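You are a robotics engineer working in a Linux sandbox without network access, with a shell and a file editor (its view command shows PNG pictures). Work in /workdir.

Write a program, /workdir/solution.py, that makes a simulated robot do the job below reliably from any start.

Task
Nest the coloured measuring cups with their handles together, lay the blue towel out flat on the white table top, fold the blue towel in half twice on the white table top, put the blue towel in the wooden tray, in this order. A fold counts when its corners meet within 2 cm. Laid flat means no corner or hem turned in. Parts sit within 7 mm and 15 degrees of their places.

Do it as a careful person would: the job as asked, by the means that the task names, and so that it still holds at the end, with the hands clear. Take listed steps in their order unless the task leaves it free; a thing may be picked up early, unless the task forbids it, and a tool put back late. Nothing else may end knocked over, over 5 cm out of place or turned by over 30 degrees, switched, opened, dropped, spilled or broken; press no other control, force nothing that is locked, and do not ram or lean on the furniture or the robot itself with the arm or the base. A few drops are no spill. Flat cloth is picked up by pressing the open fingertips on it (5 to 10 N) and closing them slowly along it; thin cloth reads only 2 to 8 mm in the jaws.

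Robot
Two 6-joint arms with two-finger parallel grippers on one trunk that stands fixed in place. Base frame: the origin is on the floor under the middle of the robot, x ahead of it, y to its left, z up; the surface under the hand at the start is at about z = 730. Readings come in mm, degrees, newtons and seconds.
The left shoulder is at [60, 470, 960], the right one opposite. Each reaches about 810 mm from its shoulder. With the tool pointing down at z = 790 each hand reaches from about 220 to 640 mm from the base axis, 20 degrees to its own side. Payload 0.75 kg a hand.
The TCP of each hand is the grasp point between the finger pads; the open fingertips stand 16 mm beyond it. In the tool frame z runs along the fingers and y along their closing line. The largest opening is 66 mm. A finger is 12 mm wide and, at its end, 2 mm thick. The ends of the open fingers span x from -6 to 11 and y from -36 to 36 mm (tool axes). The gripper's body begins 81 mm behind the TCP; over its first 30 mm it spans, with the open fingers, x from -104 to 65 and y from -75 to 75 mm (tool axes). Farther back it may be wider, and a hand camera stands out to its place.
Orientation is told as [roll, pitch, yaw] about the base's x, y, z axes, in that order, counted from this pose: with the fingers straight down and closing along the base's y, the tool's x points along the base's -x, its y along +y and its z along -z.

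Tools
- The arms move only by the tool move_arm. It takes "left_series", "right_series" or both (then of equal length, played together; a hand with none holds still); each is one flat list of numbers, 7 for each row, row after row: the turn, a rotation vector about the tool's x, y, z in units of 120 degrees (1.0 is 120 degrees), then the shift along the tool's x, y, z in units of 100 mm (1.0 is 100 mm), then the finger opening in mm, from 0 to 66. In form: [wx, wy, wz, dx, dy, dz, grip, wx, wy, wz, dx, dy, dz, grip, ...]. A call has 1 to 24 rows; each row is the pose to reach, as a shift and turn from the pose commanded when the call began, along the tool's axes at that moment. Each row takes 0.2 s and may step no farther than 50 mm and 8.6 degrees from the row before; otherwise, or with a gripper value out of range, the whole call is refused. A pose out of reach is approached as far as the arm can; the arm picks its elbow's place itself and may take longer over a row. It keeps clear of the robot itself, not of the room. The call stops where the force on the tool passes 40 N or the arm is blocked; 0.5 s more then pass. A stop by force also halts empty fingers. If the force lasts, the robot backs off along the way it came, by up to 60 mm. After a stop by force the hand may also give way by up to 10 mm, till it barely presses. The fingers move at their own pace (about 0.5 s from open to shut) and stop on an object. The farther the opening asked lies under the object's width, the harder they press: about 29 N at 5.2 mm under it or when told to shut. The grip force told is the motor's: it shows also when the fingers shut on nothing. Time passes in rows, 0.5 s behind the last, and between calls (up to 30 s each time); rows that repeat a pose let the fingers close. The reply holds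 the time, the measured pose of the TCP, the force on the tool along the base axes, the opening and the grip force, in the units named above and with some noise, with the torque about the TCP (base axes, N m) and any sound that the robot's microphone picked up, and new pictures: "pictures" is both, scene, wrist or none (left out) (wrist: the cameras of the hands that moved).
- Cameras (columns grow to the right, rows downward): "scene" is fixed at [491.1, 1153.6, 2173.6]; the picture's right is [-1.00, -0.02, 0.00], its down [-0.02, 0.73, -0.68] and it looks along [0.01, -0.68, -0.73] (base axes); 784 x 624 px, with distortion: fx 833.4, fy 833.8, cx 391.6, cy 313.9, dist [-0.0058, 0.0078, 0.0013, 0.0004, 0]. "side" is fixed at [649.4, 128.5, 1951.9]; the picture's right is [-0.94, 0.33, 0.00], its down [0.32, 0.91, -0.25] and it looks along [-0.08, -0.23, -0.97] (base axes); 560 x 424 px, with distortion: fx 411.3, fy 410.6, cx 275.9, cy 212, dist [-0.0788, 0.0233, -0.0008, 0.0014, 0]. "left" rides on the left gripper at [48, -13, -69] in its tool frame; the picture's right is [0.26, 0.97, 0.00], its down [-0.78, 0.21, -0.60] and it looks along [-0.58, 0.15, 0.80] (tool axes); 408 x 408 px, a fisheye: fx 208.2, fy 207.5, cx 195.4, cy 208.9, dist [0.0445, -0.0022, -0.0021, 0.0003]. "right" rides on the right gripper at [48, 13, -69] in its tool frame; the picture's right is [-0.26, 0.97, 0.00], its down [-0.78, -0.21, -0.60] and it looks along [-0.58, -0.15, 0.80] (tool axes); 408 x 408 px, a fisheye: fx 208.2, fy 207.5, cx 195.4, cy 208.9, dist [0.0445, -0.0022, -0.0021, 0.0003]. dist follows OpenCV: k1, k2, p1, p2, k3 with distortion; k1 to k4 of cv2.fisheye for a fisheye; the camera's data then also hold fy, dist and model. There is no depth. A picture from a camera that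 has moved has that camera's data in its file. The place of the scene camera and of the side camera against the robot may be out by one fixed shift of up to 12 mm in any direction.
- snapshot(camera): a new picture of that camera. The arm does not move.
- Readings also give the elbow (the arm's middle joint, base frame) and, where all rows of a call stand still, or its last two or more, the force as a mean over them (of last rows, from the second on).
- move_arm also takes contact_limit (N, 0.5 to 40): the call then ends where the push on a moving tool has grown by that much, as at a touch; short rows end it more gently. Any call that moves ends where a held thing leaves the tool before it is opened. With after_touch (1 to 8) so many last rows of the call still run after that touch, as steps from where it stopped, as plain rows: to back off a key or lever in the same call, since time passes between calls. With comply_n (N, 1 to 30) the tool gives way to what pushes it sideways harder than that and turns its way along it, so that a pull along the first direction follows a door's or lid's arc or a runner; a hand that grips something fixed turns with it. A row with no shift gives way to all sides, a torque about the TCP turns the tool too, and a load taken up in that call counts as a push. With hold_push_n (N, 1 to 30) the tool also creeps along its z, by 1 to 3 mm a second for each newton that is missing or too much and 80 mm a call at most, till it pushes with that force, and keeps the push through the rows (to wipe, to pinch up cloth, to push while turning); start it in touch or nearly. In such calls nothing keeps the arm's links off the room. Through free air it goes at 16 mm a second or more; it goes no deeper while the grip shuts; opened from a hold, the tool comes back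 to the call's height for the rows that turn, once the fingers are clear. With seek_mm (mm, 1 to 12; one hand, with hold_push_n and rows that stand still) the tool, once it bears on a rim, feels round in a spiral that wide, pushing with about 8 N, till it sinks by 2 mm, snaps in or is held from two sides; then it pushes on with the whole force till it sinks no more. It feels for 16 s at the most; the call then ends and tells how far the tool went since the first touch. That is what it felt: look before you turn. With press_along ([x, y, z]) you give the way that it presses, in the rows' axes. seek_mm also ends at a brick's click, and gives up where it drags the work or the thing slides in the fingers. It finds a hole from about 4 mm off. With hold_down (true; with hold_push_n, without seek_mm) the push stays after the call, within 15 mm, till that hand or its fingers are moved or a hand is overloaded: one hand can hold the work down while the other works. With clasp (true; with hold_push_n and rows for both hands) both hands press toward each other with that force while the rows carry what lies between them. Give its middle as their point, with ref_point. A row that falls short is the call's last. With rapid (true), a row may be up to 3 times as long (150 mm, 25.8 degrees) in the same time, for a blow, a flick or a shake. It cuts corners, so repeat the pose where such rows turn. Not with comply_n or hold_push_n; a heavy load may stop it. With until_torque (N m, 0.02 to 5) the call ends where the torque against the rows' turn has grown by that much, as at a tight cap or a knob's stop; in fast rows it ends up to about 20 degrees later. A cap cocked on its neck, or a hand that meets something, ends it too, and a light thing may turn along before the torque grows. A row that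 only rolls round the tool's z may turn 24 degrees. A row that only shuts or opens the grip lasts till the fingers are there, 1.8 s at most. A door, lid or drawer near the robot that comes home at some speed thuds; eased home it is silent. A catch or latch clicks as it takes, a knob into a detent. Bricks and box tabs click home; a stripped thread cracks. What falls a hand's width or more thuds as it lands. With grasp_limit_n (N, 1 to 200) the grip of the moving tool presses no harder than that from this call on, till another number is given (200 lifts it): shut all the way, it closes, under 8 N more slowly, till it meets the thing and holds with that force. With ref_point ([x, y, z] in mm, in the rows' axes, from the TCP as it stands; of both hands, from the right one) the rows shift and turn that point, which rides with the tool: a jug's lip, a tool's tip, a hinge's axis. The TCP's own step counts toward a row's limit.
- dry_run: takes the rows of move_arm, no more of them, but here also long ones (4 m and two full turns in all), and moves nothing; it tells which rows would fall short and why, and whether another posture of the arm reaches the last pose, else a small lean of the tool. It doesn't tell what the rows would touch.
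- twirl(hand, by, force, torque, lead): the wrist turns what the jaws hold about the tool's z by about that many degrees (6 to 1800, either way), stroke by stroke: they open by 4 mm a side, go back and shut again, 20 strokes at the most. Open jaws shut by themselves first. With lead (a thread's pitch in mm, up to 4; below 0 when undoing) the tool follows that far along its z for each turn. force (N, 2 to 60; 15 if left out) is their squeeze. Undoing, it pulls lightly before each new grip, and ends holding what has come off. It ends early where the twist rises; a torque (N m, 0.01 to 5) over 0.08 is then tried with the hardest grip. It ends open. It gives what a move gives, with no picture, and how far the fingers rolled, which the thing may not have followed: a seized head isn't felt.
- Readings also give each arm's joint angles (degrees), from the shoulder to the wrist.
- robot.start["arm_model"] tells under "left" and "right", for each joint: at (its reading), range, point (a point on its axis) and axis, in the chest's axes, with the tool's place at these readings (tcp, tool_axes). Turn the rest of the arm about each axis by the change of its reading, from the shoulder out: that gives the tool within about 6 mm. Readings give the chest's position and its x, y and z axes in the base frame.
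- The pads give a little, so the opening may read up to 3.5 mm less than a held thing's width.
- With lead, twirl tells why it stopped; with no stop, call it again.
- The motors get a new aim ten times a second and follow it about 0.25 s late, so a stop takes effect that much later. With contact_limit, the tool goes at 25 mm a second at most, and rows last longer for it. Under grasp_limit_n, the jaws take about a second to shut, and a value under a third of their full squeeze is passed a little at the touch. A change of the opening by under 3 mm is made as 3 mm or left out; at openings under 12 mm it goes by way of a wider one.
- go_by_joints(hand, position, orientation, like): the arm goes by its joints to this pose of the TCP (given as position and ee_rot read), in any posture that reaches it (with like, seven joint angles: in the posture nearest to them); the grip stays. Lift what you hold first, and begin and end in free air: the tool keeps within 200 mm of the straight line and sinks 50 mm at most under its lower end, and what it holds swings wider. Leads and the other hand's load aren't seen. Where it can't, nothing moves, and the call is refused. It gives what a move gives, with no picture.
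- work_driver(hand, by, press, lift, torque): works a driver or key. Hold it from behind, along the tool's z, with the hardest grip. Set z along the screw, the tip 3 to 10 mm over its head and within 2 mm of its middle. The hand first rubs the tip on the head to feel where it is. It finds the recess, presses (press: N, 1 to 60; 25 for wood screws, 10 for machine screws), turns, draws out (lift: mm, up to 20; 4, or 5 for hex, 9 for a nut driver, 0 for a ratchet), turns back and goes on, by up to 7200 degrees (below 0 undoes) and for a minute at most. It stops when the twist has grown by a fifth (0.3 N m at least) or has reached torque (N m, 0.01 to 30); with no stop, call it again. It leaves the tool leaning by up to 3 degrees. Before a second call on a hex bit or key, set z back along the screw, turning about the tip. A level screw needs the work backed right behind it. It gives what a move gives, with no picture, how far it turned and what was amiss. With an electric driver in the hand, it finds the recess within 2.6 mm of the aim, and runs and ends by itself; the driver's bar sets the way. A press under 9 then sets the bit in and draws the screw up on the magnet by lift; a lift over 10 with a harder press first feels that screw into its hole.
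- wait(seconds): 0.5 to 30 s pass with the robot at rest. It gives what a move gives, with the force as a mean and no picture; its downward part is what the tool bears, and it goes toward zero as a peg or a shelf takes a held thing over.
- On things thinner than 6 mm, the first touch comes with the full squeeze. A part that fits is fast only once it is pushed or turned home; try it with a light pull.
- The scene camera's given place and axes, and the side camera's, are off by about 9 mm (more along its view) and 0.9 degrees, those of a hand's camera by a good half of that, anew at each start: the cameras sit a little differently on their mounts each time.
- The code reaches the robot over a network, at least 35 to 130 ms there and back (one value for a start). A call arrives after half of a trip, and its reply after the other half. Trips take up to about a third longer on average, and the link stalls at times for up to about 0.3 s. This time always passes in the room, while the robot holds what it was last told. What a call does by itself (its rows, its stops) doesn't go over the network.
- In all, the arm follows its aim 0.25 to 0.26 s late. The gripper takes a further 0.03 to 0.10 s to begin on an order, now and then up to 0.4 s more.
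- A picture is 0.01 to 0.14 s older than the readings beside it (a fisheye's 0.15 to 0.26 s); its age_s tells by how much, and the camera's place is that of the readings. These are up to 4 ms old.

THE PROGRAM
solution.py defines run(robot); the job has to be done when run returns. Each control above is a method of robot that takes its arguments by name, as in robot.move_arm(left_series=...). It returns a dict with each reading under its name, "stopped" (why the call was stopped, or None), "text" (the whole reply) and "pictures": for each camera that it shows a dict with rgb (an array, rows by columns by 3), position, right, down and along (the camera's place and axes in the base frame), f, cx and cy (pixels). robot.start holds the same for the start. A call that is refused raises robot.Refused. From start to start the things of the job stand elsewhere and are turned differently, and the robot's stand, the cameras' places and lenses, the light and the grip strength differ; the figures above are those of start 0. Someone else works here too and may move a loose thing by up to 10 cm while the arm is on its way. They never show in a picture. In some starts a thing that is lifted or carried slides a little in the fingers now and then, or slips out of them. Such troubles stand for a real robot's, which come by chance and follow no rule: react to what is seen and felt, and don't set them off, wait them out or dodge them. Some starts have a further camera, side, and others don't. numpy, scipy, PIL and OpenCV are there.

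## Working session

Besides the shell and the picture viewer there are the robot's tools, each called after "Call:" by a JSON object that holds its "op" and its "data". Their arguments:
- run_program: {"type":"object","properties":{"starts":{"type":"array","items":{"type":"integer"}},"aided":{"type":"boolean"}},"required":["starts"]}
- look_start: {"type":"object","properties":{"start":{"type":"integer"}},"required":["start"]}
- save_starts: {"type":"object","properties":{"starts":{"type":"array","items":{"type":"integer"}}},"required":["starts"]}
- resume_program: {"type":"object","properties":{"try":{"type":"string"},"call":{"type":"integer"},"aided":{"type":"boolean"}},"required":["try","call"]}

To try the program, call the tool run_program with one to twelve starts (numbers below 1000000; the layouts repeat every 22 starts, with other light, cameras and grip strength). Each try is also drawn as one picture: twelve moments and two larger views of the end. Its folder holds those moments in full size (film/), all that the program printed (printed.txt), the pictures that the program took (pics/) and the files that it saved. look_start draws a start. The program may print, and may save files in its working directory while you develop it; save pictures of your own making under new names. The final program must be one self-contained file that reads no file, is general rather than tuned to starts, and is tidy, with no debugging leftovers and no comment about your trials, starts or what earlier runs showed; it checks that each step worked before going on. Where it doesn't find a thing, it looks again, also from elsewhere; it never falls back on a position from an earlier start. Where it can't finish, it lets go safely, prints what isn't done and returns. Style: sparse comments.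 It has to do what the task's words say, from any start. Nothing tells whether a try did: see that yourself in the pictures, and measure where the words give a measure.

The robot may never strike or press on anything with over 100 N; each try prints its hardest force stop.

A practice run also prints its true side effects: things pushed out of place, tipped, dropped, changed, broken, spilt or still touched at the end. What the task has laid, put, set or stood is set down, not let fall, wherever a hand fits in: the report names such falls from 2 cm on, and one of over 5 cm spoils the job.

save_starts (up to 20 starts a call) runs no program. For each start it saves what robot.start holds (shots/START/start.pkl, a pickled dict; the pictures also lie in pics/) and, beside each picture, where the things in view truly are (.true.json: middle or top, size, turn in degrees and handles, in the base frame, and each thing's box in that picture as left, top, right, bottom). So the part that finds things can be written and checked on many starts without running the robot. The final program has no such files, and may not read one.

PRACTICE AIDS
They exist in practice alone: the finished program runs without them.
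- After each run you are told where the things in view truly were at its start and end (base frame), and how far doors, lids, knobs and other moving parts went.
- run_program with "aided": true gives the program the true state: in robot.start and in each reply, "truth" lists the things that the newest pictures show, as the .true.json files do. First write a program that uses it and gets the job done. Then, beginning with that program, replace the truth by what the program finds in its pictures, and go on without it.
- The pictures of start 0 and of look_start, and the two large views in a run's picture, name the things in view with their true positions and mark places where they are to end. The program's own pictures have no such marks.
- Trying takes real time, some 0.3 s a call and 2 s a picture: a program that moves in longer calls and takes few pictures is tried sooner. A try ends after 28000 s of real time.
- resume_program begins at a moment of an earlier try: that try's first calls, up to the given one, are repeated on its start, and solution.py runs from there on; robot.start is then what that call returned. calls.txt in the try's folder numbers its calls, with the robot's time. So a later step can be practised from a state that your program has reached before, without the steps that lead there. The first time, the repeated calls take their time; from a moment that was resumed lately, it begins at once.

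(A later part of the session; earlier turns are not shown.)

```bash
cd /workdir && cat src/p5_cloth.py dev/devlib.py dev/e1.py build.py
```

```text
# ---------------------------------------------------------------- seeing the towel and the tray

LENGTH, WIDTH = 430.0, 292.0
TRAY = 290.0, 230.0, 30.0
TRAY_FLOOR = 6.0
MAP = np.stack(np.meshgrid(np.arange(130, 800, CELL), np.arange(-740, 360, CELL), [TABLE]), -1)[:, :, 0]


def disc(radius):
    return cv2.getStructuringElement(cv2.MORPH_ELLIPSE, (2 * round(radius / CELL) + 1,) * 2)


def on_map(image, points):
    return sample(image, (np.asarray(points)[..., :2] - MAP[0, 0, :2]) / CELL)


def unblocked(view):
    """From 0 on the fingers, the lens's rim and other dark things to 1 well clear of them."""
    free = np.uint8(~cv2.morphologyEx(np.uint8(view.dark), cv2.MORPH_OPEN, np.ones((5, 5))).astype(bool))
    for side in (-1, 1):
        uv = view.pixels(carry(inv(view.arm.mount), finger_points(view.opening, side)))
        cv2.fillConvexPoly(free, cv2.convexHull(np.int32(uv)), 0)
    free[[0, -1]] = free[:, [0, -1]] = 0
    return ((cv2.distanceTransform(free, cv2.DIST_L2, 3) - 5) / 12).clip(0, 1)


def blueness(view):
    r, g, b = cv2.split(view.image)
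    return np.minimum(b - r, 3.5 * np.minimum(g - r, b - g)) / (b + r + 0.1)


def woodness(view):
    return np.float32((view.hue > 14) & (view.hue < 48) & (view.saturation > 0.27))


def mosaic(views, measure, level):
    """Lays a measure of the pictures out on MAP, favouring near views. Also tells which cells were seen."""
    points = MAP + UP * (level - TABLE)
    total = weight = 0
    for view in views:
        uv = view.project(points)
        share = sample(unblocked(view), uv) * np.float32(300 / norm(points - view.pose[:3, 3])) ** 8
        total, weight = total + share * sample(measure(view), uv), weight + share
    return total / (weight + 1e-9), weight > 1e-4


def largest_patch(mask):
    count, labels, stats, _ = cv2.connectedComponentsWithStats(np.uint8(mask))
    if count < 2:
        return np.zeros(mask.shape, np.uint8)
    return np.uint8(binary_fill_holes(labels == 1 + stats[1:, cv2.CC_STAT_AREA].argmax()))


def outline_of(mask):
    """The mask's edge as points CELL apart, anticlockwise from above."""
    contour = max(cv2.findContours(mask, cv2.RETR_EXTERNAL, cv2.CHAIN_APPROX_NONE)[0], key=len)[::-1, 0]
    points = MAP[contour[:, 1], contour[:, 0]]
    points = (points + np.roll(points, 1, 0) + np.roll(points, -1, 0)) / 3
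    run = np.r_[0, norm(np.diff(points, axis=0)).cumsum()]
    return np.stack([np.interp(np.arange(0, run[-1], CELL), run, p) for p in points.T], 1)


def line_through(points):
    """A point and a direction, running from the first of the points to the last."""
    dx, dy, x, y = cv2.fitLine(np.float32(points[:, :2]), cv2.DIST_HUBER, 2, 0.01, 0.01)[:, 0]
    along = np.array([dx, dy, 0.0])
    return np.array([x, y, TABLE]), along * (1 if along @ (points[-1] - points[0]) > 0 else -1)


def crossing(first, second):
    (p, u), (q, v) = first, second
    return p + u * np.cross(q - p, v)[2] / (np.cross(u, v)[2] + 1e-9)


class Corner:
    """A place where the outline turns; blunt is how much of its apex is missing."""

    def __init__(self, points):
        middle = len(points) // 2
        for start, end, missing in ((13, 36, 15), (6, 28, 8)):
            before = line_through(points[middle - end:middle - start + 1])
            after = line_through(points[middle + start:middle + end + 1])
            self.angle = 180 - (bearing(after[1]) - bearing(before[1]) + 90) % 360 + 90
            self.inward = bearing(after[1]) + self.angle / 2
            self.apex = crossing(before, after) if self.angle > 20 else points[middle]
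            self.blunt = norm(points - self.apex).min()
            self.tip = self.apex + heading(self.inward) * max(0, self.blunt - 5)
            self.square = abs(self.angle - 90) < 14 and self.blunt < missing
            if self.square:
                break


class Chart:
    """The towel as seen from above."""

    def __init__(self, views, level=TABLE + 1):
        self.shade, seen = mosaic(views, blueness, level)
        strongest = cv2.dilate(self.shade, disc(7))
        blue = (self.shade > 0.07) & (self.shade > 0.4 * strongest) & (cv2.dilate(strongest, disc(20)) > 0.22)
        self.mask = largest_patch(cv2.morphologyEx(np.uint8(blue), cv2.MORPH_CLOSE, disc(24)))
        self.area = self.mask.sum() * CELL**2
        self.found = self.area > 2500
        self.corners, self.whole = [], False
        if not self.found:
            return
        self.middle = MAP[self.mask > 0].mean(0)
        self.outline = points = outline_of(self.mask)
        unseen = on_map(cv2.dilate(np.uint8(~seen), disc(12)), points[None])[0] > 0
        self.whole = not unseen.any()
        back, on = unit(points - np.roll(points, 20, 0)), unit(np.roll(points, -20, 0) - points)
        turning = np.degrees(np.arctan2(np.cross(back, on)[:, 2], (back * on).sum(1)))
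        for k in np.flatnonzero((turning > 42) & (turning == maximum_filter1d(turning, 41, mode="wrap"))):
            near = np.arange(k - 36, k + 37) % len(points)
            if not unseen[near[23:-23]].any():
                self.corners.append(Corner(points[near]))

    def hem(self, start, end):
        """From 0 to 1, how well the checks to the left of this line run along it."""
        along = unit(end - start)
        s, t = np.meshgrid(np.arange(30, norm(end - start) - 30, CELL), np.arange(8, 62, CELL))
        points = start + s[..., None] * along + t[..., None] * np.cross(UP, along)
        strip, cloth = on_map(self.shade, points), on_map(self.mask, points)
        size = 27, 27
        level = cv2.blur(strip, size)
        stripes = sum(cv2.blur((cv2.blur(strip, way) - level) ** 2, size) for way in ((27, 1), (1, 27)))
        return float((cloth * stripes / (cv2.blur((strip - level) ** 2, size) + 1e-4)).mean())

    def rectangle(self):
        """The four corners of straight lines fitted to the outline, and how far the outline strays from these."""
        box = np.array([at(p, TABLE) for p in cv2.boxPoints(cv2.minAreaRect(np.float32(self.outline[:, :2])))])
        box = box if np.cross(box[1] - box[0], box[2] - box[1])[2] > 0 else box[::-1]
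        points = self.outline
        for _ in range(2):
            ways = unit(np.roll(box, -1, 0) - box)
            depths = np.cross(ways, points[:, None] - box)[..., 2]
            sides = [points[depths.argmin(1) == k] for k in range(4)]
            if min(map(len, sides)) < 10:
                return box, math.inf
            lines = [line_through(side[(side @ way).argsort()]) for side, way in zip(sides, ways)]
            box = np.array([crossing(lines[k - 1], lines[k]) for k in range(4)])
        return box, float(np.abs(depths.min(1)).max())

    def measures(self, across, along):
        """Tells whether the towel is a clean rectangle of about this size, along being its extent from left to right."""
        if not self.whole:
            return False
        box, stray = self.rectangle()
        box = np.roll(box, -(box[:, 1] - box[:, 0]).argmax(), 0)
        sides = norm(np.roll(box, -1, 0) - box)
        print('   box', sides, round(stray, 1), [round(self.hem(box[k - 1], box[k]), 2) for k in range(4)] if stray < 99 else '')  # DEBUG
        self.box = box
        return stray < 9 and np.abs(sides - [along, across] * 2).max() < 11


def find_tray(views):
    """The tray's pose, with x along it, or None."""
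    wood, seen = mosaic(views, woodness, TABLE + TRAY[2])
    wood = np.float32(np.where(seen, wood, 0.5))
    x, y = np.meshgrid(*[np.arange(-200, 201, CELL)] * 2)
    best = 0.62, None
    for yaw in range(-90, 90, 3):
        along, across = heading(yaw), heading(yaw + 90)
        outside = np.maximum(np.abs(x * along[0] + y * along[1]) - TRAY[0] / 2, np.abs(x * across[0] + y * across[1]) - TRAY[1] / 2)
        inner, rim, ring = outside < -20, (outside >= -20) & (outside < 0), (outside >= 0) & (outside < 16)
        scores = cv2.filter2D(wood, -1, np.float32(0.2 * inner / inner.sum() + 0.8 * rim / rim.sum() - ring / ring.sum()))
        cell = np.unravel_index(scores.argmax(), scores.shape)
        if scores[cell] > best[0]:
            best = scores[cell], standing(*MAP[cell][:2], yaw, TABLE + TRAY_FLOOR)
    print('   tray', round(float(best[0]), 2), None if best[1] is None else (best[1][:2, 3], round(yaw_of(best[1]))))  # DEBUG
    return best[1]


def near_edge(views):
    """The x from which on the table is there."""
    top, _ = mosaic(views, lambda view: np.float32((view.saturation < 0.2) | (blueness(view) > 0.07)), TABLE)
    rows = np.abs(MAP[:, 0, 1] + 100) < 200
    gaps = MAP[0, (top[rows].mean(0) < 0.7) & (MAP[0, :, 0] < 330), 0]
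    return gaps.max(initial=MAP[0, 0, 0])

import pickle, time, copy
np.set_printoptions(precision=1, suppress=True, linewidth=200)
say=print
_dbg=[]
def print(*a,**k):
    if 'View' in globals() and not _dbg and QUIET: _dbg.append(open('dbg.txt','w'))
    say(*a,**(dict(file=_dbg[0],flush=True) if _dbg else {}))
QUIET=False
class Timeout(BaseException): pass
class Rec:
    limit=1e9
    def __init__(s, robot):
        s.rig=None; s.base=0; s.robot=robot; s.start=robot.start; s.Refused=robot.Refused; s.log=[('start',{},robot.start)]; s.last=robot.start; s.t=robot.start.get('t',0)
    def __getattr__(s,name):
        f=getattr(s.robot,name)
        def g(**kw):
            if s.t>s.limit: raise Timeout()
            t0=time.time(); r=f(**kw); r['wall']=time.time()-t0; r['arms']=copy.deepcopy([a.__dict__ for a in s.rig.arms]) if s.rig else None; s.log.append((name,kw,r)); s.last=r; s.t=r.get('t',s.t); r.get('stopped') and print('STOP',r['stopped'][:60]); return r
        return g
    def save(s): print('wall',round(sum(r.get('wall',0) for _,_,r in s.log[1:])),'pics',round(sum(r.get('wall',0) for n,_,r in s.log[1:] if n=='snapshot')),'sim',round(s.t-s.start['t'])); pickle.dump(s.log,open('log.pkl','wb'))
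def towel_truth(rec,cam='side'):
    r=rec.snapshot(camera=cam)
    for o in r.get('truth',[]) if isinstance(r.get('truth'),list) else r.get('truth',{}).get('things',[]):
        if 'towel' in o['name']: return o
def things(r):
    t=r.get('truth',[]); return t['things'] if isinstance(t,dict) else t
def true_cups(truth):
    out={}
    D=[120,90,82,70,61,52,39]
    for o in truth:
        if 'measure' in o['name']:
            i=int(np.argmin([abs(o['size'][1]-d) for d in D])); a=math.radians(o['yaw'])
            out[i]=np.array([o['centre'][0]-25*math.cos(a),o['centre'][1]-25*math.sin(a),o['yaw'],*o['foot_top_z'],o['tilt']])
    return out
def keep(obj,name='state.pkl'):
    rig=obj.rig; rb=rig.robot; rig.robot=None
    d=dict(arms=[a.__dict__ for a in rig.arms],cups=[{k:v for k,v in c.__dict__.items() if k not in('pinches','stations')} for c in obj.cups],bare=obj.bare)
    pickle.dump(d,open(name,'wb')); rig.robot=rb
def restore(rec,path):
    d=pickle.load(open(path,'rb'))
    rig=Rig.__new__(Rig); rig.robot=rec; rig.stopped=None; rig.arms=[]
    for a in d['arms']:
        arm=Arm.__new__(Arm); arm.__dict__.update(a); rig.arms.append(arm)
    rig.left,rig.right=rig.arms; rec.rig=rig
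    return rig,d
def gauge(run):
    d=pickle.load(open(f'/workdir/runs/{run}/survey.pkl','rb')); s=int(run.split('start')[1])%22
    import json,glob
    tr={}
    for f in glob.glob(f'/workdir/shots/{s}/pics/*.true.json'):
        t=json.load(open(f)); tr.update(true_cups(t['things'] if isinstance(t,dict) else t))
    ks=[k for k in tr if d['cups'][k]['pose'] is not None]
    A=np.array([tr[k][:2] for k in ks]); B=np.array([d['cups'][k]['pose'][:2,3] for k in ks])
    a,b=A-A.mean(0),B-B.mean(0); th=math.atan2((a[:,0]*b[:,1]-a[:,1]*b[:,0]).sum(),(a*b).sum())
    G=pose((0,0,0),turn(UP*math.degrees(th))); G[:2,3]=B.mean(0)-G[:2,:2]@A.mean(0)
    return G
def tw(rec,G,label='',cam='side'):
    o=towel_truth(rec,cam)
    if o is None: print(label,'towel not in view'); return None
    c=carry(G,o['own_corners']); print(label,'call',len(rec.log)-1+rec.base,c.round().astype(int).tolist(),'open',o['lies_open'],'top',o['top_z'],{k:v for k,v in o.items() if k not in('name','centre','corners','top_z','own_corners','lies_open','box')} or ''); return c
def resume(rec,run,call):
    """call: number in calls.txt of that run"""
    log=pickle.load(open(f'/workdir/runs/{run}/log.pkl','rb'))
    total=int(open(f'/workdir/runs/{run}/calls.txt').read().strip().split('\n')[-1].split()[0]); i=call-(total-(len(log)-1)); assert i>0
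    rig=Rig.__new__(Rig); rig.robot=rec; rig.stopped=None; rig.arms=[]
    for a in log[i][2]['arms']:
        arm=Arm.__new__(Arm); arm.__dict__.update(a); rig.arms.append(arm)
    rig.left,rig.right=rig.arms; rec.rig=rig; rec.base=call
    if 'left_width' in log[i][2]: rig.note(log[i][2])
    return rig
def report(rig): print('   ',*[f'{a.name} {tip_of(a.tool())} err {a.tool()[:3,3]-a.wanted()[:3,3]} w {a.width} g {a.squeeze} f {a.force};' for a in rig.arms])
def shots(rig,*names):
    rig.note(rig.robot.wait(seconds=0.5))
    for n in names: rig.robot.snapshot(camera=n)
def meets(c): print('   meet 0-3',(c[0]-c[3]).round(),'1-2',(c[1]-c[2]).round(),'0-1',(c[0]-c[1]).round(),'3-2',(c[3]-c[2]).round())
def spread4(c): return round(max(norm(a-b) for a in c for b in c))
def truth_of(rec):
    for n,k,r in rec.log[::-1]:
        for o in things(r):
            if 'towel' in o['name']:
                c=np.array(o['own_corners']); d=lambda i,j:round(norm(c[i]-c[j]))
                return f"open {o['lies_open']} top {o['top_z']} sides {d(0,1),d(1,2),d(2,3),d(3,0)} diag {d(0,2),d(1,3)} {c.astype(int).tolist()}"
        if n=='snapshot': break
    return ''

def truth_towel(rec):
    for n,k,r in rec.log[::-1][:12]:
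        for o in things(r):
            if 'towel' in o['name']: return o
def flaw(o):
    """how far each own corner is from the best fitting true rectangle"""
    c=np.array(o['own_corners'])[:,:2]; best=None
    for m in (1,-1):
        A=np.array([[-215,-146*m],[215,-146*m],[215,146*m],[-215,146*m]],float); w=np.ones(4)
        for _ in range(12):
            a,b=A-w@A/w.sum(),c-w@c/w.sum(); th=math.atan2((w*(a[:,0]*b[:,1]-a[:,1]*b[:,0])).sum(),(w[:,None]*a*b).sum())
            e=norm(a@turn(UP*math.degrees(th))[:2,:2].T-b); w=1/(9+e**2)
        if best is None or e.sum()<best.sum(): best=e
    order=sorted(range(4),key=lambda k:(c[k,0]>c[:,0].mean(),-c[k,1]))
    return best[order].round().astype(int)
RES=[]
def probe(rig,label,*cams):
    rec=rig.robot
    if not hasattr(rec,'log'): return
    if cams!=('scene',): rig.note(rec.wait(seconds=0.5))
    for c in cams: rec.snapshot(camera=c)
    note(rec,label,w=[a.width for a in rig.arms],sq=[a.squeeze for a in rig.arms],tips=[tip_of(a.tool()) for a in rig.arms])
def note(rec,label,**k):
    o=None
    for n,kw,r in rec.log[::-1]:
        if n!='snapshot' or o is not None: break
        o=next((x for x in things(r) if 'towel' in x['name']),None)
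    RES.append(dict(label=label,call=len(rec.log)-1,t=rec.t,o=o,**k))

import random, traceback
ASKEW,ASIDE=5,3.5
def pairs(o):
    c=np.array(o['own_corners']); return round(norm(c[0]-c[1])),round(norm(c[2]-c[3]))
def run(robot):
    global QUIET; QUIET=True
    rec=Rec(robot); rec.limit=LIMIT; out=[]; R=random.Random(int(abs(robot.start['left_position'][0]*977+robot.start['right_position'][1]*131)*10))
    def mark(s,show=True): show and out.append(s); print('##',s,len(rec.log)-1,round(rec.t),truth_of(rec))
    try:
        rig=Rig(rec); rec.rig=rig; N=Nesting(rig); N.survey(); keep(N,'survey.pkl')
        N.nest(); park(rig,*rig.arms); keep(N); mark(f'N{round(rec.t)}/{len(N.failed)}')
        T=Towel(rig,N.cups); T.look_at_tray()
        STY=[None,(50,6),(40,17),(32,5)]; order=R.sample(STY,4); finals=0; state=0; tests=5; views=0; T.used=None; crashes=0; tries=0
        while True:
            try:
                chart=T.scan(); o=truth_towel(rec)
                if not chart.found: chart=T.stowed()[1]; o=truth_towel(rec)
                share=chart.area/LENGTH/WIDTH; used,T.used=T.used,None
                note(rec,'scan',share=share,used=used,state=state,laid=list(T.laid))
                if chart.whole: chart.measures(*SIZES[state])
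                if state==0:
                    f=flaw(o); final=used is not None and not used[0]; finals+=final
                    mark(('' if used is None else 'A' if used[0] else 'F')+('' if not used else str(STY.index(used[1])))+(f":{f.max()}" if final else ''))
                    if final and share>0.88 and chart.whole and views<4: views+=1; T.corner_views(chart.box); note(rec,'closeups',flaw=f)
                    if final and chart.whole and f.max()<=9 and o['lies_open']>=0.97 and finals>=4:
                        F=FOLDS[0]; F.shift=R.choice([2,5,7]); note(rec,'fold1',shift=F.shift,box=chart.box); state=1; tries=0; T.laid=[]; T.fold(chart.box,F)
                        continue
                    if final and finals<4 and f[:2].max()<=9: T.laid=[True]
                    T.style=order[finals] if finals<4 else R.choice(STY); T.pull=R.choice([3,10]); T.spread(chart)
                elif state==1:
                    mark(f'h{max(pairs(o))}',tries==0); tries+=1
                    if not chart.whole or abs(share-0.49)>0.1 or tries>9: state=0; continue
                    F=FOLDS[1]; F.opening,F.push,F.slow,F.insets=R.choice([44,66]),R.choice([2.5,5,9]),R.choice([1,2]),(R.choice([12,24]),R.choice([-3,4,19,32]))
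                    F.test=tests>0; tests-=1
                    note(rec,'fold2',opening=F.opening,push=F.push,slow=F.slow,insets=F.insets,test=F.test,box=chart.box); T.fold(chart.box,F); state=2
                else:
                    mark(f"q{spread4(np.array(o['own_corners']))}"); state=0
                    if chart.whole and abs(share-0.25)<0.07:
                        T.scoop=R.choice([40,50]),R.choice([3,6]); note(rec,'stow',scoop=T.scoop,box=chart.box); T.stow(chart.box)
                        ok=T.stowed()[0]; note(rec,'stowed',ok=ok); mark(f"s{spread4(np.array(truth_towel(rec)['own_corners']))}{'+' if ok else '-'}")
            except Trouble as e:
                note(rec,'trouble',e=str(e)); T.used=None
                if not (state==1 and 'crease' in str(e)): mark('!'+str(e)[-9:])
                try: T.let_go()
                except Trouble as e: mark('!!'+str(e)[-9:])
            except Exception as e:
                print(traceback.format_exc()); mark('CRASH '+repr(e)[:40]); crashes+=1; state=0
                if crashes>3: break
                T.let_go()
    except (Trouble,Timeout) as e: mark('END '+str(e))
    finally: rec.save(); pickle.dump(RES,open('res.pkl','wb')); say(' '.join(out))
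LIMIT=1750
import sys,glob
parts=sorted(glob.glob('/workdir/src/p*.py'))
dev=len(sys.argv)>1
if dev: parts=[p for p in parts if 'p9' not in p or '+' in sys.argv]
src=''.join(open(p).read() for p in parts)
if dev: src+=open('/workdir/dev/devlib.py').read()+open(sys.argv[1]).read()
else: src=''.join(l for l in src.splitlines(True) if '# DEBUG' not in l)
open('/workdir/solution.py','w').write(src.rstrip()+'\n')
open('/workdir/dev/lib.py','w').write(''.join(open(p).read() for p in sorted(glob.glob('/workdir/src/p*.py'))))
```

```bash
cd /workdir && cat src/p4_cups.py
```

```text
# ---------------------------------------------------------------- nesting the cups

PARK = {"left": ((300, 330, 1000), -30), "right": ((300, -330, 1000), 30)}
SURVEY = {"left": [((270, 290, 900), -35, 8), ((400, 260, 930), -60, 0), ((520, 240, 930), -140, -8),
                   ((420, 130, 960), 0, -12), ((460, 80, 905), 70, 0), ((340, 40, 920), 15, 18)],
          "right": [((270, -250, 930), 55, 15), ((450, -100, 925), 125, 0), ((470, 20, 935), 60, 25),
                    ((380, -40, 960), 50, -5), ((280, 10, 905), 0, 0), ((370, -10, 905), 150, 10)]}
BITE = 10.0
PAD = 2.5
AJAR = 22.0
FLOOR = 4.0
DROP = 10.0
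ASKEW, ASIDE = 9.0, 5.3


def reach_for(arm, target):
    return arm.solve(target, arm.seed(target))


def go(rig, arm, target):
    q = arm.solve(target)
    if q is None or np.abs(q - arm.goal).max() > 60:
        q = reach_for(arm, target)
    if q is None:
        raise Trouble(f"the {arm.name} hand cannot reach {target[:3, 3].round()}")
    rig.travel({arm: q})


def park(rig, *arms):
    rig.travel({arm: reach_for(arm, hand_pose(*PARK[arm.name])) for arm in arms})


def strain(arm, T):
    """Distance from the shoulder to the wrist."""
    return norm(T[..., :3, 3] - 200 * T[..., :3, 2] - arm.shoulder)


class Pinch:
    """A way to hold a cup by its wall: where on the rim, with the cup on which side, and how much the hand leans."""

    def __init__(self, cup, azimuth, side, lean):
        self.lean, self.spot = lean, (azimuth, side)
        self.handle_hidden = abs(side * (azimuth - 180) + 70)
        wall = heading(azimuth) * (cup.radius - WALL / 2) + UP * (cup.height - BITE)
        self.hand = hand_pose(wall, azimuth + 90 * side, lean) @ pose((-PAD, 0, -TIP))
        self.outer_finger = heading(azimuth) * (cup.radius + 10)
        back, inward = -heading(azimuth + 90 * side), -heading(azimuth)
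        self.peek = back * 5 + inward * cup.radius / 2 + UP * 100
        self.aside = back * 15 + inward * (cup.radius + 42) + UP * 80

    def over(self, T):
        return T @ shifted(self.hand, self.peek)

    def beside(self, T):
        return T @ shifted(self.hand, self.aside)


class Nesting:
    def __init__(self, rig):
        self.rig = rig
        self.cups = [Cup(*kind) for kind in CUP_KINDS]
        self.bare = self.site = self.moving = self.astray = None
        self.settled = False
        self.pinches, self.tried, self.failed, self.rejected = {}, None, [], []
        for cup in self.cups:
            pinches = [Pinch(cup, azimuth, side, lean) for azimuth in range(60, 301, 15) for side in (-1, 1)
                       for lean in (0, 12, -12, 22, 30, 37, 43)]
            still = np.eye(4)
            self.pinches[cup] = pinches, np.array([[p.over(still), p.hand, p.beside(still), p.hand] for p in pinches])

    def survey(self):
        rig, views = self.rig, []
        for arm in rig.arms:
            rig.jump(arm, reach_for(arm, hand_pose(*PARK[arm.name])))
        for arm in rig.arms[::-1]:
            for place in SURVEY[arm.name]:
                go(rig, arm, hand_pose(*place))
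                views += rig.look(arm)
            park(rig, arm)
            seat_camera(arm, views[-len(SURVEY[arm.name]):])
        calibrate(rig, self.cups, views)
        self.bare = bare_table(views)
        for cup in self.cups:
            if cup.pose is not None:
                self.stamp(self.bare, cup, 1, 14)

    @staticmethod
    def stamp(image, cup, value, margin=0):
        for point, radius in zip(*cup.footprint()):
            cell = ((point - GRID[0, 0])[:2] / CELL).round().astype(int)
            cv2.circle(image, tuple(cell.tolist()), round((radius + margin) / CELL), value, -1)

    def room_around(self, points, without, reserved=True):
        """Distance of the points from all cups but the given one, and from the place reserved for the nest."""
        taken = [cup.footprint() for cup in self.cups if cup is not without and cup.pose is not None]
        if reserved and self.site is not None and without is not self.cups[0]:
            taken.append(self.cups[0].footprint(self.site))
        centres, radii = map(np.concatenate, zip(*taken))
        return (norm((np.asarray(points)[..., None, :] - centres)[..., :2]) - radii).min(-1)

    def plan(self, arm, cup, source, target, nesting):
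        """The easiest pinch with which the arm can take the cup from source to target, and its cost."""
        pinches, stations = self.pinches[cup]
        stations = np.concatenate([source @ stations[:, :2], target @ stations[:, 2:]], 1)
        strains = strain(arm, stations).max(1)
        fingers = np.array([pinch.outer_finger for pinch in pinches])
        room = self.room_around(carry(source, fingers), cup, reserved=False)
        if not nesting:
            room = np.minimum(room, self.room_around(carry(target, fingers), cup))
        costs = np.array([(abs(pinch.lean) + 0.07 * pinch.handle_hidden) * (1 if nesting else 0.3) for pinch in pinches])
        costs += 0.2 * (strains - 555).clip(0) + (25 - room).clip(0) + 0.002 * strains
        costs += [25 * self.failed.count((arm, cup, pinch.spot)) for pinch in pinches]
        possible = (strains < 587) & (room > 10) & (clearance(stations).min(1) > 0)
        for k in [k for k in costs.argsort() if possible[k]][:25]:
            qs = [reach_for(arm, T) for T in stations[k]]
            if all(q is not None and arm.room(q) > 2 and q[4] > 12 for q in qs):
                way = [arm.tool(q) @ inv(pinches[k].hand) for q in np.linspace(qs[0], qs[2], 10)[1:]]
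                if min(map(cup.nearest, way)) > min(STAND_FRONT + 8, cup.nearest(source)):
                    return costs[k], arm, pinches[k]
        return math.inf, arm, None

    def best_plan(self, cup, source, target, nesting):
        return min((self.plan(arm, cup, source, target, nesting) for arm in self.rig.arms), key=lambda plan: plan[0])

    def seat(self, cup):
        """Where the cup belongs in the next larger one."""
        outer = self.cups[self.cups.index(cup) - 1]
        twist = wrap(yaw_of(self.cups[0].pose) - yaw_of(outer.pose))
        return outer.pose @ pose(UP * FLOOR, turn(UP * twist))

    def way_station(self, cup, goal, nesting):
        """A free place for the cup from which it is easy to take on to goal, and the cost of going by it."""
        free = cv2.distanceTransform(self.bare, cv2.DIST_L2, 5) * CELL
        spots = GRID[::7, ::7][free[::7, ::7] > cup.radius + 10]
        spots = spots[self.room_around(spots, cup) > cup.radius + 12]
        reaches = np.array([norm((spots - arm.shoulder)[:, :2]) for arm in self.rig.arms])
        far = norm((cup.pose[:3, 3] - self.rig.left.shoulder)[:2]) > 700
        order = reaches[0].clip(500) + far * reaches[1].clip(620) + 0.05 * norm(spots - cup.pose[:3, 3])
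        best = math.inf, None
        for count, spot in enumerate(spots[order.argsort()[:60]]):
            for yaw in range(0, 360, 45):
                T = standing(*spot[:2], yaw)
                points, radii = cup.footprint(T)
                if (self.room_around(points, cup) - radii).min() > 12 and on_grid(free, points).min() > 6:
                    cost = self.best_plan(cup, cup.pose, T, False)[0]
                    if cost < best[0]:
                        cost += self.best_plan(cup, T, goal, nesting)[0]
                        best = (cost, T) if cost < best[0] else best
            if best[0] < 12 + count:
                break
        return best

    def in_the_way(self, site):
        """The cups that stand where the largest one would."""
        points, radii = self.cups[0].footprint(site)
        return [cup for cup in self.cups[1:] if (norm((points[:, None] - cup.footprint()[0])[..., :2])
                                                 - radii[:, None] - cup.footprint()[1]).min() < 12]

    def choose_site(self):
        """A place for the nest by the table's left edge, out of the towel's way."""
        red, left = self.cups[0], self.rig.left
        free = cv2.distanceTransform(self.bare, cv2.DIST_L2, 5) * CELL
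        spots = GRID[::5, ::5][free[::5, ::5] > red.radius + 12]
        spots = spots[norm((spots - left.shoulder)[:, :2]) < 550]
        sites = [standing(*spot[:2], yaw) for spot in spots[spots[:, 1] > spots[:, 1].max() - 40]
                 for yaw in range(0, 181, 30)]
        sites = [site for site in sites if all(gap(site, other)[0] > 30 for other in self.rejected)]
        sites.sort(key=lambda site: 20 * len(self.in_the_way(site)) - site[1, 3] - 0.3 * site[0, 3])
        for site in sites[:150]:
            parked = [(cup, cup.pose) for cup in self.in_the_way(site)]
            for cup, _ in parked:
                cup.pose = None
            cost = self.plan(left, red, red.pose, site, False)[0]
            for cup, T in parked:
                cup.pose = T
            if cost < math.inf:
                return site
        return None

    def stack(self):
        return [cup for cup in self.cups if cup.nested or cup is self.cups[0]]

    def see_nest(self, view):
        """Updates the poses of the nested cups; tells whether the innermost was seen."""
        *outer, top = self.stack()
        before = top.pose
        if not top.locate(view):
            return False
        moved = gap(before, top.pose)[0] > 10
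        for cup in outer:
            cup.pose = top.pose @ inv(before) @ cup.pose if moved else cup.pose
            cup.track(view, cup.pose)
        return True

    def search(self, seen, name):
        """Looks from the survey's places in turn until seen accepts a picture."""
        rig = self.rig
        for arm in rig.arms:
            arm.grip = OPEN
            park(rig, *rig.arms)
            for place in SURVEY[arm.name]:
                go(rig, arm, hand_pose(*place))
                if seen(rig.look(arm)[0]):
                    return
        raise Trouble(f"the {name} is not to be seen")

    def pick(self, arm, cup, pinch):
        """Takes the cup by its wall and lifts it."""
        rig = self.rig
        arm.grip = AJAR
        grasp = cup.pose @ pinch.hand
        rig.move(arm, shifted(grasp, UP * 60), shifted(grasp, UP * 42))
        self.moving = arm, cup, grasp
        rig.lower({arm: grasp}, [24, 13, 0], step=6.5)
        if (arm.tool() - grasp)[2, 3] > 5:
            raise Trouble(f"the fingers did not get round the {cup.name} cup's wall")
        print('  grasp', (arm.tool() - grasp)[:3, 3], arm.offset)  # DEBUG
        rig.fingers([arm], 0, 7)
        if not arm.holds() or arm.width > 6:
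            raise Trouble(f"missed the {cup.name} cup")
        rig.move(arm, shifted(grasp, UP * 15), shifted(grasp, UP * 75), step=20)

    def in_hand(self, arm, cup, view, held):
        """The cup's pose in the tool's frame."""
        T, agree = cup.fit(view, arm.tool() @ held, [2, 2, 2, 2, 2, 4], (16, 8, 4, 2.5, 2.5))
        d = inv(arm.tool()) @ T  # DEBUG
        print('  held', agree, d[:3, 3] - held[:3, 3], turn_of(d[:3, :3] @ held[:3, :3].T), arm.width)  # DEBUG
        if agree < 12 or not arm.holds():
            raise Trouble(f"the {cup.name} cup is not in the hand")
        return inv(arm.tool()) @ T

    def set_down(self, arm, cup, pinch, target):
        rig = self.rig
        go(rig, arm, pinch.beside(target))
        hand = target @ inv(self.in_hand(arm, cup, rig.look(arm)[0], inv(pinch.hand)))
        rig.move(arm, shifted(hand, UP * 70), shifted(hand, UP * 32), step=20)
        rig.lower({arm: hand}, [18, 8, 0.5], step=5)
        cup.pose, cup.shifted = target, True

    def insert(self, arm, cup, pinch):
        """Lowers the held cup into the innermost one and moves both onto the axis of the largest."""
        rig, red, outer = self.rig, self.cups[0], self.stack()[-1]
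        go(rig, arm, pinch.beside(self.seat(cup)))
        view = rig.look(arm)[0]
        held = self.in_hand(arm, cup, view, inv(pinch.hand))
        before = outer.pose
        if not self.see_nest(view):
            self.astray = outer
            raise Trouble("the nest is not in its place")
        print('  outer', outer.pose[:3, 3] - before[:3, 3], outer.pose[:3, 3] - red.pose[:3, 3], round(yaw_of(outer.pose)))  # DEBUG
        target = self.seat(cup)
        hand, rim = target @ inv(held), outer.height - FLOOR
        rig.move(arm, shifted(hand, UP * (rim + 38)), shifted(hand, UP * (rim + 29)), step=20)
        rig.lower({arm: hand}, [rim + 17, rim + 8, rim + 5, rim + 2, rim - 10])
        print('  in', arm.tool()[:3, 3] - hand[:3, 3] - UP * (rim - 10), arm.force)  # DEBUG
        if (arm.tool() - hand)[2, 3] > rim - 5:
            raise Trouble(f"the {cup.name} cup caught on the rim")
        aside = at((red.pose - target)[:2, 3].clip(-7, 7), 0)
        rig.move(arm, shifted(arm.wanted(), UP * (DROP + 16 - rim)), shifted(arm.wanted(), UP * (DROP + 10 - rim) + aside), step=6)
        print('  down', arm.tool()[:3, 3] - hand[:3, 3] - UP * DROP - aside, arm.force)  # DEBUG
        cup.pose, cup.nested, cup.foot = shifted(target, aside), True, outer.foot + FLOOR

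    def release(self, arm):
        rig = self.rig
        self.moving = None
        rig.fingers([arm], 14)
        rig.move(arm, shifted(arm.wanted(), UP * 25), step=10)
        arm.grip = OPEN

    def poise(self, arm, point, yaw):
        """Brings the fingertips down to point, closing across yaw; returns the tool's pose there, or None."""
        for lean in (0, 12, -12, 24, -24):
            for flip in (0, 180):
                T = fingertips(point, yaw + flip, lean)
                q = reach_for(arm, shifted(T, UP * 60))
                if q is not None and strain(arm, T) < 578 and arm.room(q) > 4 and q[4] > 12 and clearance(T) > 0:
                    self.rig.travel({arm: q})
                    self.rig.move(arm, shifted(T, UP * 40))
                    self.rig.lower({arm: T}, [24, 13, 0], step=6.5)
                    return T
        return None

    def adjust(self, arm, cup):
        """Nudges the innermost cup if its handle or its middle is off. Tells whether it did."""
        rig, red = self.rig, self.cups[0]
        yaw, off = yaw_of(red.pose), at((cup.pose - red.pose)[:2, 3], 0)
        rim = at(cup.pose[:2, 3], cup.foot + cup.height - 6)
        if abs(wrap(yaw_of(cup.pose) - yaw)) > ASKEW:
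            arm.grip = OPEN
            T = self.poise(arm, rim + (cup.radius + 38) * heading(yaw), yaw)
            if T is not None:
                rig.fingers([arm], 25, 5)
                rig.fingers([arm], 40)
        elif norm(off) > ASIDE:
            arm.grip = 0
            T = self.poise(arm, rim, bearing(off) + 90)
            if T is not None:
                rig.move(arm, shifted(T, -unit(off) * (cup.radius - WALL - 4.5) - off), T, step=3)
        else:
            return False
        rig.move(arm, shifted(arm.wanted(), UP * 40), step=15)
        arm.grip = OPEN
        return T is not None

    def transfer(self, cup, target=None):
        """Takes the cup to target, or into the nest. Tells whether it did; it does not if the cup has moved."""
        rig = self.rig
        _, arm, pinch = self.best_plan(cup, cup.pose, self.seat(cup) if target is None else target, target is None)
        if pinch is None:
            raise Trouble(f"there is no way to take the {cup.name} cup")
        self.tried = arm, cup, pinch.spot
        other = rig.left if arm is rig.right else rig.right
        if gap(other.wanted(), hand_pose(*PARK[other.name]))[0] > 20:
            park(rig, other)
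        arm.grip = OPEN
        go(rig, arm, pinch.over(cup.pose))
        before = cup.pose
        if not cup.locate(rig.look(arm)[0]):
            self.astray = cup
            raise Trouble(f"the {cup.name} cup is not in its place")
        print(cup.name, arm.name, pinch.lean, cup.pose[:3, 3] - before[:3, 3], 'nest' if target is None else target[:2, 3])  # DEBUG
        if max(gap(before, cup.pose)) > 10:
            return False
        self.pick(arm, cup, pinch)
        if target is None:
            self.insert(arm, cup, pinch)
        else:
            self.set_down(arm, cup, pinch, target)
        self.release(arm)
        for retries in (2, 1, 0):
            go(rig, arm, pinch.over(cup.pose))
            view = rig.look(arm)[0]
            before = cup.pose  # DEBUG
            if not (self.see_nest(view) if cup.nested else cup.locate(view)):
                self.astray = cup
                raise Trouble(f"the {cup.name} cup is not where it was put")
            print('  placed', cup.pose[:3, 3] - before[:3, 3], round(wrap(yaw_of(cup.pose) - yaw_of(self.cups[0].pose)), 1), round(norm((cup.pose - self.cups[0].pose)[:2, 3]), 1), len(rig.robot.log) - 1)  # DEBUG
            if not (cup.nested and retries and self.adjust(arm, cup)):
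                return True

    def advance(self):
        """Takes the next step."""
        red = self.cups[0]
        lost = self.astray or next((cup for cup in self.cups if cup.pose is None), None)
        if lost:
            self.astray = None
            self.search(self.see_nest if lost in self.stack()[1:] else lambda view: lost.locate(view, 1000), lost.name + " cup")
        elif not self.settled:
            self.site = self.choose_site() if self.site is None else self.site
            blocking = [] if self.site is None else self.in_the_way(self.site)
            station = self.way_station(blocking[0], self.site, True)[1] if blocking else None
            if station is not None:
                self.transfer(blocking[0], station)
            elif blocking:
                self.rejected.append(self.site)
                self.site = None
            elif self.site is None or self.transfer(red, self.site):
                self.settled, self.site = True, None
        else:
            cup = self.cups[len(self.stack())]
            direct = self.best_plan(cup, cup.pose, self.seat(cup), True)[0]
            limit = 60 if cup.shifted else 18
            cost, station = self.way_station(cup, self.seat(cup), True) if direct > limit else (math.inf, None)
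            self.transfer(cup, station if cost < direct + 3 else None)

    def let_go(self):
        """Puts back a cup that is still in the hand, and lifts the hands clear."""
        rig = self.rig
        if self.moving:
            arm, cup, grasp = self.moving
            if arm.holds() and gap(arm.wanted(), grasp)[0] > 12:
                rig.move(arm, shifted(arm.wanted(), UP * max(0, (grasp - arm.wanted())[2, 3] + 95)), step=20)
                go(rig, arm, shifted(grasp, UP * 95))
                rig.move(arm, shifted(grasp, UP * 32), step=20)
                rig.lower({arm: grasp}, [18, 1], step=5)
            self.release(arm)
        for arm in rig.arms:
            if arm.wanted()[2, 3] < TABLE + 130:
                rig.move(arm, shifted(arm.wanted(), UP * 60))

    def nest(self):
        for _ in range(40):
            if len(self.stack()) == len(self.cups) and not self.astray:
                return
            try:
                self.advance()
            except Trouble as trouble:
                print(trouble)
                self.failed.append(self.tried)
                self.let_go()
        raise Trouble("the cups are not nested")
```

```bash
cd /workdir && cat src/p3_sight.py
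```

```text
# ---------------------------------------------------------------- seeing the cups

# name, radius, height, hue range, least saturation; largest first
CUP_KINDS = [("red", 59.85, 46.6, -12, 9, 0.40), ("orange", 44.9, 45.9, 10, 31, 0.62),
             ("yellow", 41.2, 45.4, 35, 60, 0.40), ("green", 35.1, 44.6, 95, 160, 0.25),
             ("teal", 30.5, 44.0, 165, 201, 0.30), ("pink", 26.05, 42.9, 305, 347, 0.22),
             ("purple", 19.45, 42.4, 235, 290, 0.28)]
HANDLE = 50.0
WALL = 2.0
CELL = 2.0
GRID = np.stack(np.meshgrid(np.arange(100, 920, CELL), np.arange(-420, 440, CELL), [TABLE]), -1)[:, :, 0]


def peak(scores, near=None, within=None):
    if near is not None:
        scores = np.where(norm((GRID - near)[..., :2]) < within, scores, -1)
    best = np.unravel_index(scores.argmax(), scores.shape)
    return GRID[best], float(scores[best])


def balance(view):
    """Adds the picture's colours relative to the white table top."""
    height, width = view.rgb.shape[:2]
    uv = np.stack(np.meshgrid(np.arange(4, width, 4), np.arange(4, height, 4)), -1).reshape(-1, 2)
    x, y, _ = view.on_plane(uv, TABLE).T
    colours = view.rgb[uv[:, 1], uv[:, 0]].astype(float)
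    bright = colours.max(1)
    pale = (colours.min(1) > 0.55 * bright) & (bright < 250) & (colours[:, 2] < 1.15 * colours[:, 0])
    on_table = pale & (x > 270) & (x < 800) & (y > -400) & (y < 240)
    pick = on_table if on_table.sum() > 60 else pale
    pick &= bright > 0.6 * np.percentile(bright[pick], 80)
    view.white = np.median(colours[pick], 0).astype(np.float32)
    view.image = cv2.GaussianBlur(view.rgb.astype(np.float32), (0, 0), 0.6) / view.white
    view.hue, view.saturation, view.value = cv2.split(cv2.cvtColor(view.image, cv2.COLOR_RGB2HSV))
    view.dark = (view.value < 0.36) & (view.saturation * view.value < 0.09)
    return view


class Cup:
    """One measuring cup; its frame sits in the middle of its foot, with x along the handle."""

    def __init__(self, name, radius, height, hue_from, hue_to, saturation):
        self.name, self.radius, self.height = name, radius, height
        self.colour = hue_from, hue_to, saturation
        self.pose = None
        self.nested = self.shifted = False
        self.foot = TABLE

    def mask(self, view, vivid=False):
        """Pixels of the cup's colour; vivid leaves out what could be wood or floor tiles."""
        low, high, saturation = self.colour
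        mask = ((view.hue - low) % 360 < high - low) & (view.saturation > min(saturation, 0.33)) & ~view.dark
        if vivid and saturation > 0.5:
            mask &= (view.saturation > saturation) & (view.value > 0.5)
        return np.float32(mask)

    def scores(self, view):
        """For each place on GRID, how well the cup's colour fills a disc of its size at rim and foot level."""
        mask = np.float32(binary_fill_holes(self.mask(view, vivid=True)))
        hull = sample(mask, view.project(GRID + UP * (self.foot - TABLE + self.height)))
        if not self.nested:
            hull *= sample(mask, view.project(GRID))
        span = CELL * np.arange(-(self.radius + 12) // CELL, (self.radius + 12) // CELL + 2)
        r = np.hypot(*np.meshgrid(span, span))
        disc, ring = r < self.radius - 1, (r > self.radius + 3) & (r < self.radius + 12)
        return cv2.filter2D(hull, -1, np.float32(disc / disc.sum() - ring / ring.sum()), borderType=cv2.BORDER_CONSTANT)

    def handle_yaw(self, view, place):
        """The bearing of the handle, and how clearly it shows."""
        yaws = np.arange(0, 360, 2)
        along = np.array([heading(a) for a in yaws])[:, None, None]
        across = np.cross(UP, along)
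        reach = np.arange(self.radius + 8, self.radius + HANDLE - 3, 3)[None, :, None, None]
        mask = self.mask(view)

        def cover(offsets):
            points = place + UP * self.height + along * reach + across * np.array(offsets)[:, None]
            return sample(mask, view.project(points.reshape(len(yaws), -1, 3))).mean(1)

        score = cover([-6, -3, 0, 3, 6]) - cover([-18, -14, 14, 18])
        score = (score + np.roll(score, 1) + np.roll(score, -1)) / 3
        return float(yaws[score.argmax()]), float(score.max())

    def outline(self, eye):
        """Points of the silhouette as seen from eye, their tangents and their outward directions."""
        radius, height = self.radius, self.height
        radial = np.array([heading(a) for a in np.arange(3, 360, 6)])
        near = radial @ eye > radius
        if self.nested:
            radial, near = radial[~near], near[~near]
        points = [np.where(near[:, None], radial * (radius - 0.3) + UP * 0.3, radial * radius + UP * height)]
        tangents = [np.cross(UP, radial)]
        outward = [radial + np.where(near[:, None], -UP, UP) * 0.7]
        if not self.nested and norm(eye[:2]) > radius + 3:
            for side in (-1, 1):
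                r = heading(bearing(eye) + side * math.degrees(math.acos(radius / norm(eye[:2]))))
                points.append(r * radius + UP * np.linspace(5, height - 5, 7)[:, None])
                tangents.append(np.tile(UP, (7, 1)))
                outward.append(np.tile(r, (7, 1)))
        x = np.linspace(4, HANDLE - 9, 8)
        half = 7.1 + 3.9 * x / HANDLE
        rim = np.vstack([np.c_[x, half], np.c_[x, -half], np.c_[[HANDLE] * 3, [-3, 0, 3]]])
        rim = np.c_[rim + [radius, 0], np.full(len(rim), height)]
        out = np.array([[0, 1, 0]] * 8 + [[0, -1, 0]] * 8 + [[1, 0, 0]] * 3, float)
        rim[:, 2] -= 2.5 * (((eye - rim) * out).sum(1) > 0)
        return np.vstack(points + [rim]), np.vstack(tangents + [np.cross(UP, out)]), np.vstack(outward + [out])

    def edges(self, view, seen, reach):
        """Silhouette points, with the pixels and normals of the colour edges found within reach of them.

        seen is the cup's pose in the camera's frame.
        """
        points, tangents, outward = self.outline(inv(seen)[:3, 3])
        uv = view.pixels(carry(seen, points))
        along = view.pixels(carry(seen, points + tangents / 2)) - uv
        normals = unit(along[:, ::-1] * [1, -1])
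        normals *= np.sign((normals * (view.pixels(carry(seen, points + outward / 2)) - uv)).sum(1))[:, None]
        offsets = np.arange(-reach - 3, reach + 3.01, 0.5)
        cut = sample(self.mask(view), uv[:, None] + normals[:, None] * offsets[:, None])
        steps = np.lib.stride_tricks.sliding_window_view(cut, 13, 1) @ (np.r_[np.ones(6), 0, -np.ones(6)] / 6)
        best = (steps - 0.3 * np.abs(offsets[6:-6]) / reach).argmax(1)
        found, offset = steps[np.arange(len(uv)), best] > 0.55, offsets[6:-6][best]
        for _ in range(2):
            line = uv[:, None] + normals[:, None] * (offset[:, None] + np.arange(-3, 3.01, 0.25))[..., None]
            colours = sample(view.image, line)
            colours -= 0.75 * colours.mean(2, keepdims=True)
            inside, outside = colours[:, :3].mean(1, keepdims=True), colours[:, -3:].mean(1, keepdims=True)
            share = ((colours - outside) * (inside - outside)).sum(2) / (((inside - outside) ** 2).sum(2) + 1e-9)
            offset = offset + (share.clip(0, 1).mean(1) - 0.5) * 6.25
        found &= sample(np.float32(~view.dark), line[:, -4:]).min(1) > 0.5
        return points[found], (uv + normals * offset[:, None])[found], normals[found]

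    def fit(self, view, guess, spread, reaches=(10, 5, 2.5, 2.5)):
        """Refines a pose; spread is the doubt about its six freedoms. Also tells how many edge points agree."""
        base, x = inv(view.pose) @ guess, np.zeros(6)
        for reach in reaches:
            edges = self.edges(view, base @ nudge(x), reach)
            if len(edges[0]) < 12:
                return guess, 0
            x = robust_fit(lambda x: misfit(view, base @ nudge(x), edges) + view.arm.blur, x, spread, max(0.5, reach / 4))
        return guess @ nudge(x), int((np.abs(misfit(view, base @ nudge(x), edges)) < 1.2).sum())

    def footprint(self, T=None):
        """Points that cover the cup as seen from above, with the radius around each."""
        along = np.r_[0, self.radius + np.array([12, 26, 40])]
        return carry(self.pose if T is None else T, np.c_[along, 0 * along, 0 * along]), np.array([self.radius, 11, 12, 12])

    def nearest(self, T):
        """The least x of the cup in this pose."""
        points, radii = self.footprint(T)
        return (points[:, 0] - radii).min()

    def track(self, view, guess):
        """Takes on the pose that fits near the guess, if there is one."""
        guess = standing(*guess[:2, 3], yaw_of(guess), self.foot)
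        T, agree = self.fit(view, guess, [20, 20, 1, 0.15, 0.15, 5])
        if agree >= (20 if self.nested else 35):
            self.pose = T
        return self.pose is T

    def locate(self, view, within=140):
        """Updates the cup's pose from a picture; tells whether it was there to be seen."""
        known = self.pose
        place, score = peak(self.scores(view), None if known is None else known[:3, 3], within)
        if score > 0.45:
            yaw, clear = self.handle_yaw(view, at(place, self.foot))
            if clear > 0.45 and self.track(view, standing(*place[:2], yaw)):
                return True
        return known is not None and self.track(view, known)


def misfit(view, seen, edges):
    points, pixels, normals = edges
    return ((view.pixels(carry(seen, points)) - pixels) * normals).sum(1)


def robust_fit(residuals, x, spread, noise, rounds=4, mean=0.0):
    """Gauss-Newton fit that discounts outliers, with a Gaussian prior of the given spread about mean."""
    prior = 1 / np.asarray(spread, float) ** 2
    for _ in range(rounds):
        r = residuals(x)
        J = np.stack([(residuals(x + 0.01 * step) - r) / 0.01 for step in np.eye(len(x))], 1)
        weights = 1 / (noise**2 + r**2)
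        x = x - np.linalg.solve(J.T @ (J * weights[:, None]) + np.diag(prior), J.T @ (weights * r) + prior * (x - mean))
    return x


def standing(x, y, yaw, foot=TABLE):
    return pose((x, y, foot), turn(UP * yaw))


def yaw_of(T):
    return bearing(T[:3, 0])


def blue_of(view):
    return (view.hue > 200) & (view.hue < 235) & (view.saturation > 0.25) & ~view.dark


def bare_table(views):
    """The cells of GRID that most views show as bare white top."""
    bare = seen = 0
    for view in views:
        uv = view.project(GRID)
        cloth = cv2.dilate(sample(np.uint8(blue_of(view)), uv), np.ones((13, 13)))
        bare = bare + sample(np.float32((view.saturation < 0.2) & ~view.dark), uv) * (cloth == 0)
        seen = seen + sample(np.float32(~view.dark), uv)
    return cv2.medianBlur(np.uint8(bare > 0.45 * seen + 0.3), 5)


def on_grid(image, points):
    cells = (np.asarray(points).reshape(1, -1, 3)[..., :2] - GRID[0, 0, :2]) / CELL
    return np.concatenate([sample(image, part)[0] for part in np.array_split(cells, 1 + cells.shape[1] // 30000, 1)])


# ---------------------------------------------------------------- calibration

ERROR_SPREAD = np.array([1.2, 0.5, 0.6, 3.5, 3.5, 3.5, 0.6, 0.6, 0.6, 0.4, 0.4, 0.4, 5, 5, 4, 0.4, 0.4, 0.01])
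TIP_CORNERS = np.array([[8.5, -33.4, 13.8], [8.5, 33.4, 13.8]])


def seat_camera(arm, views):
    """Places the hand's camera by the open fingertips, which stay put while the background changes."""
    grey = np.percentile([view.image.max(2) for view in views], 80, axis=0).astype(np.float32)
    offsets = np.stack(np.meshgrid(np.arange(-36, 36, 0.25), np.arange(-36, 36, 0.25)), -1)

    def expected(x):
        return views[0].pixels(carry(inv(arm.mount), TIP_CORNERS) - x)

    corners = []
    for uv, other in zip(expected(0), expected(0)[::-1]):
        patch = sample(grey, uv + offsets)
        finger = np.uint8(patch < np.mean(np.percentile(patch, [4, 60])))
        _, labels, stats, _ = cv2.connectedComponentsWithStats(finger)
        points = offsets[labels == 1 + stats[1:, cv2.CC_STAT_AREA].argmax()]
        outward = points @ unit([0.35 * np.sign(other[0] - uv[0]), -1])
        corners.append(uv + points[outward > outward.max() - 0.3].mean(0))
    x = robust_fit(lambda x: (expected(x) - corners).ravel(), np.zeros(3), [99] * 3, 5)
    if np.abs(expected(x) - corners).max() < 3 and norm(x) < 25:
        arm.mount = arm.mount @ pose(x)


def calibrate(rig, cups, views):
    """Finds the cups, and with them the errors of both arms. Returns the typical misfit in pixels."""
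    own = [rig.arms.index(view.arm) for view in views]
    n = 2 * len(ERROR_SPREAD)

    def cameras(x):
        return [view.arm.camera(view.q, x[:n].reshape(2, -1)[k]) for view, k in zip(views, own)]

    def adopt(x):
        for arm, errors in zip(rig.arms, x[:n].reshape(2, -1)):
            arm.errors = errors.copy()
        for view, camera in zip(views, cameras(x)):
            view.pose = camera

    # First from the cups' colour blobs.
    x = np.concatenate([arm.errors for arm in rig.arms])
    adopt(x)
    for noise, scatter in ((8.0, 70), (3.0, 25)):
        known, places, spots = [], [], []
        for cup in cups:
            maps = [cup.scores(view) for view in views]
            votes = sum(cv2.dilate((m - 0.4).clip(0), np.ones((scatter // 2,) * 2)) for m in maps)
            middle = peak(cv2.blur(votes, (9, 9)))[0]
            peaks = [peak(m, middle, 1.3 * scatter) for m in maps]
            found = [(k, place + UP * cup.height / 2) for k, (place, score) in enumerate(peaks) if score > 0.55]
            if len(found) >= 2:
                spots += [(k, len(known), views[k].project(place)) for k, place in found]
                places.append(np.median([place for _, place in found], 0))
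                known.append(cup)
        if len(known) < 4:
            raise Trouble("too few cups in view to calibrate the arms")

        def blobs(x):
            eyes = [inv(camera) for camera in cameras(x)]
            middles = np.c_[x[n:].reshape(-1, 2), np.array(places)[:, 2]]
            return np.concatenate([views[k].pixels(carry(eyes[k], middles[i])) - uv for k, i, uv in spots])

        x = np.r_[x[:n], np.array(places)[:, :2].ravel()]
        spread = np.r_[ERROR_SPREAD, ERROR_SPREAD, np.full(2 * len(known), 1e5)]
        x = robust_fit(blobs, robust_fit(blobs, x, spread, 2 * noise), spread, noise / 2)
        adopt(x)

    # Then from their outlines, allowing for each camera's blur and a little play in each view.
    places = x[n:].reshape(-1, 2)
    yaws = [max((cup.handle_yaw(view, at(xy, TABLE)) for view in views), key=lambda found: found[1])[0]
            for cup, xy in zip(known, places)]
    m = n + 3 * len(known)
    x = np.r_[x[:n], np.c_[places, yaws].ravel(), np.zeros(2 + 6 * len(views))]
    play = np.tile([0.5, 0.5, 0.5, 0.12, 0.12, 0.12], len(views))
    spread = np.r_[ERROR_SPREAD, ERROR_SPREAD, np.full(m - n, 1e5), 1, 1, play]

    def sights(x):
        poses = [standing(*place) for place in x[n:m].reshape(-1, 3)]
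        eyes = [inv(camera @ nudge(play)) for camera, play in zip(cameras(x), x[m + 2:].reshape(-1, 6))]
        return [(view, cup, eye @ T, x[m + k]) for view, eye, k in zip(views, eyes, own) for cup, T in zip(known, poses)]

    for reach in (7, 3.5, 2.5):
        edges = [cup.edges(view, seen, reach) for view, cup, seen, _ in sights(x)]

        def outlines(x):
            return np.concatenate([misfit(view, seen, found) + blur for (view, _, seen, blur), found in zip(sights(x), edges)])

        x = robust_fit(outlines, x, spread / 2, reach / 3, rounds=2)
    adopt(x)
    for arm, blur in zip(rig.arms, x[m:]):
        arm.blur = blur
    for cup, place in zip(known, x[n:m].reshape(-1, 3)):
        cup.pose = standing(*place)
    return float(np.median(np.abs(outlines(x))))
```

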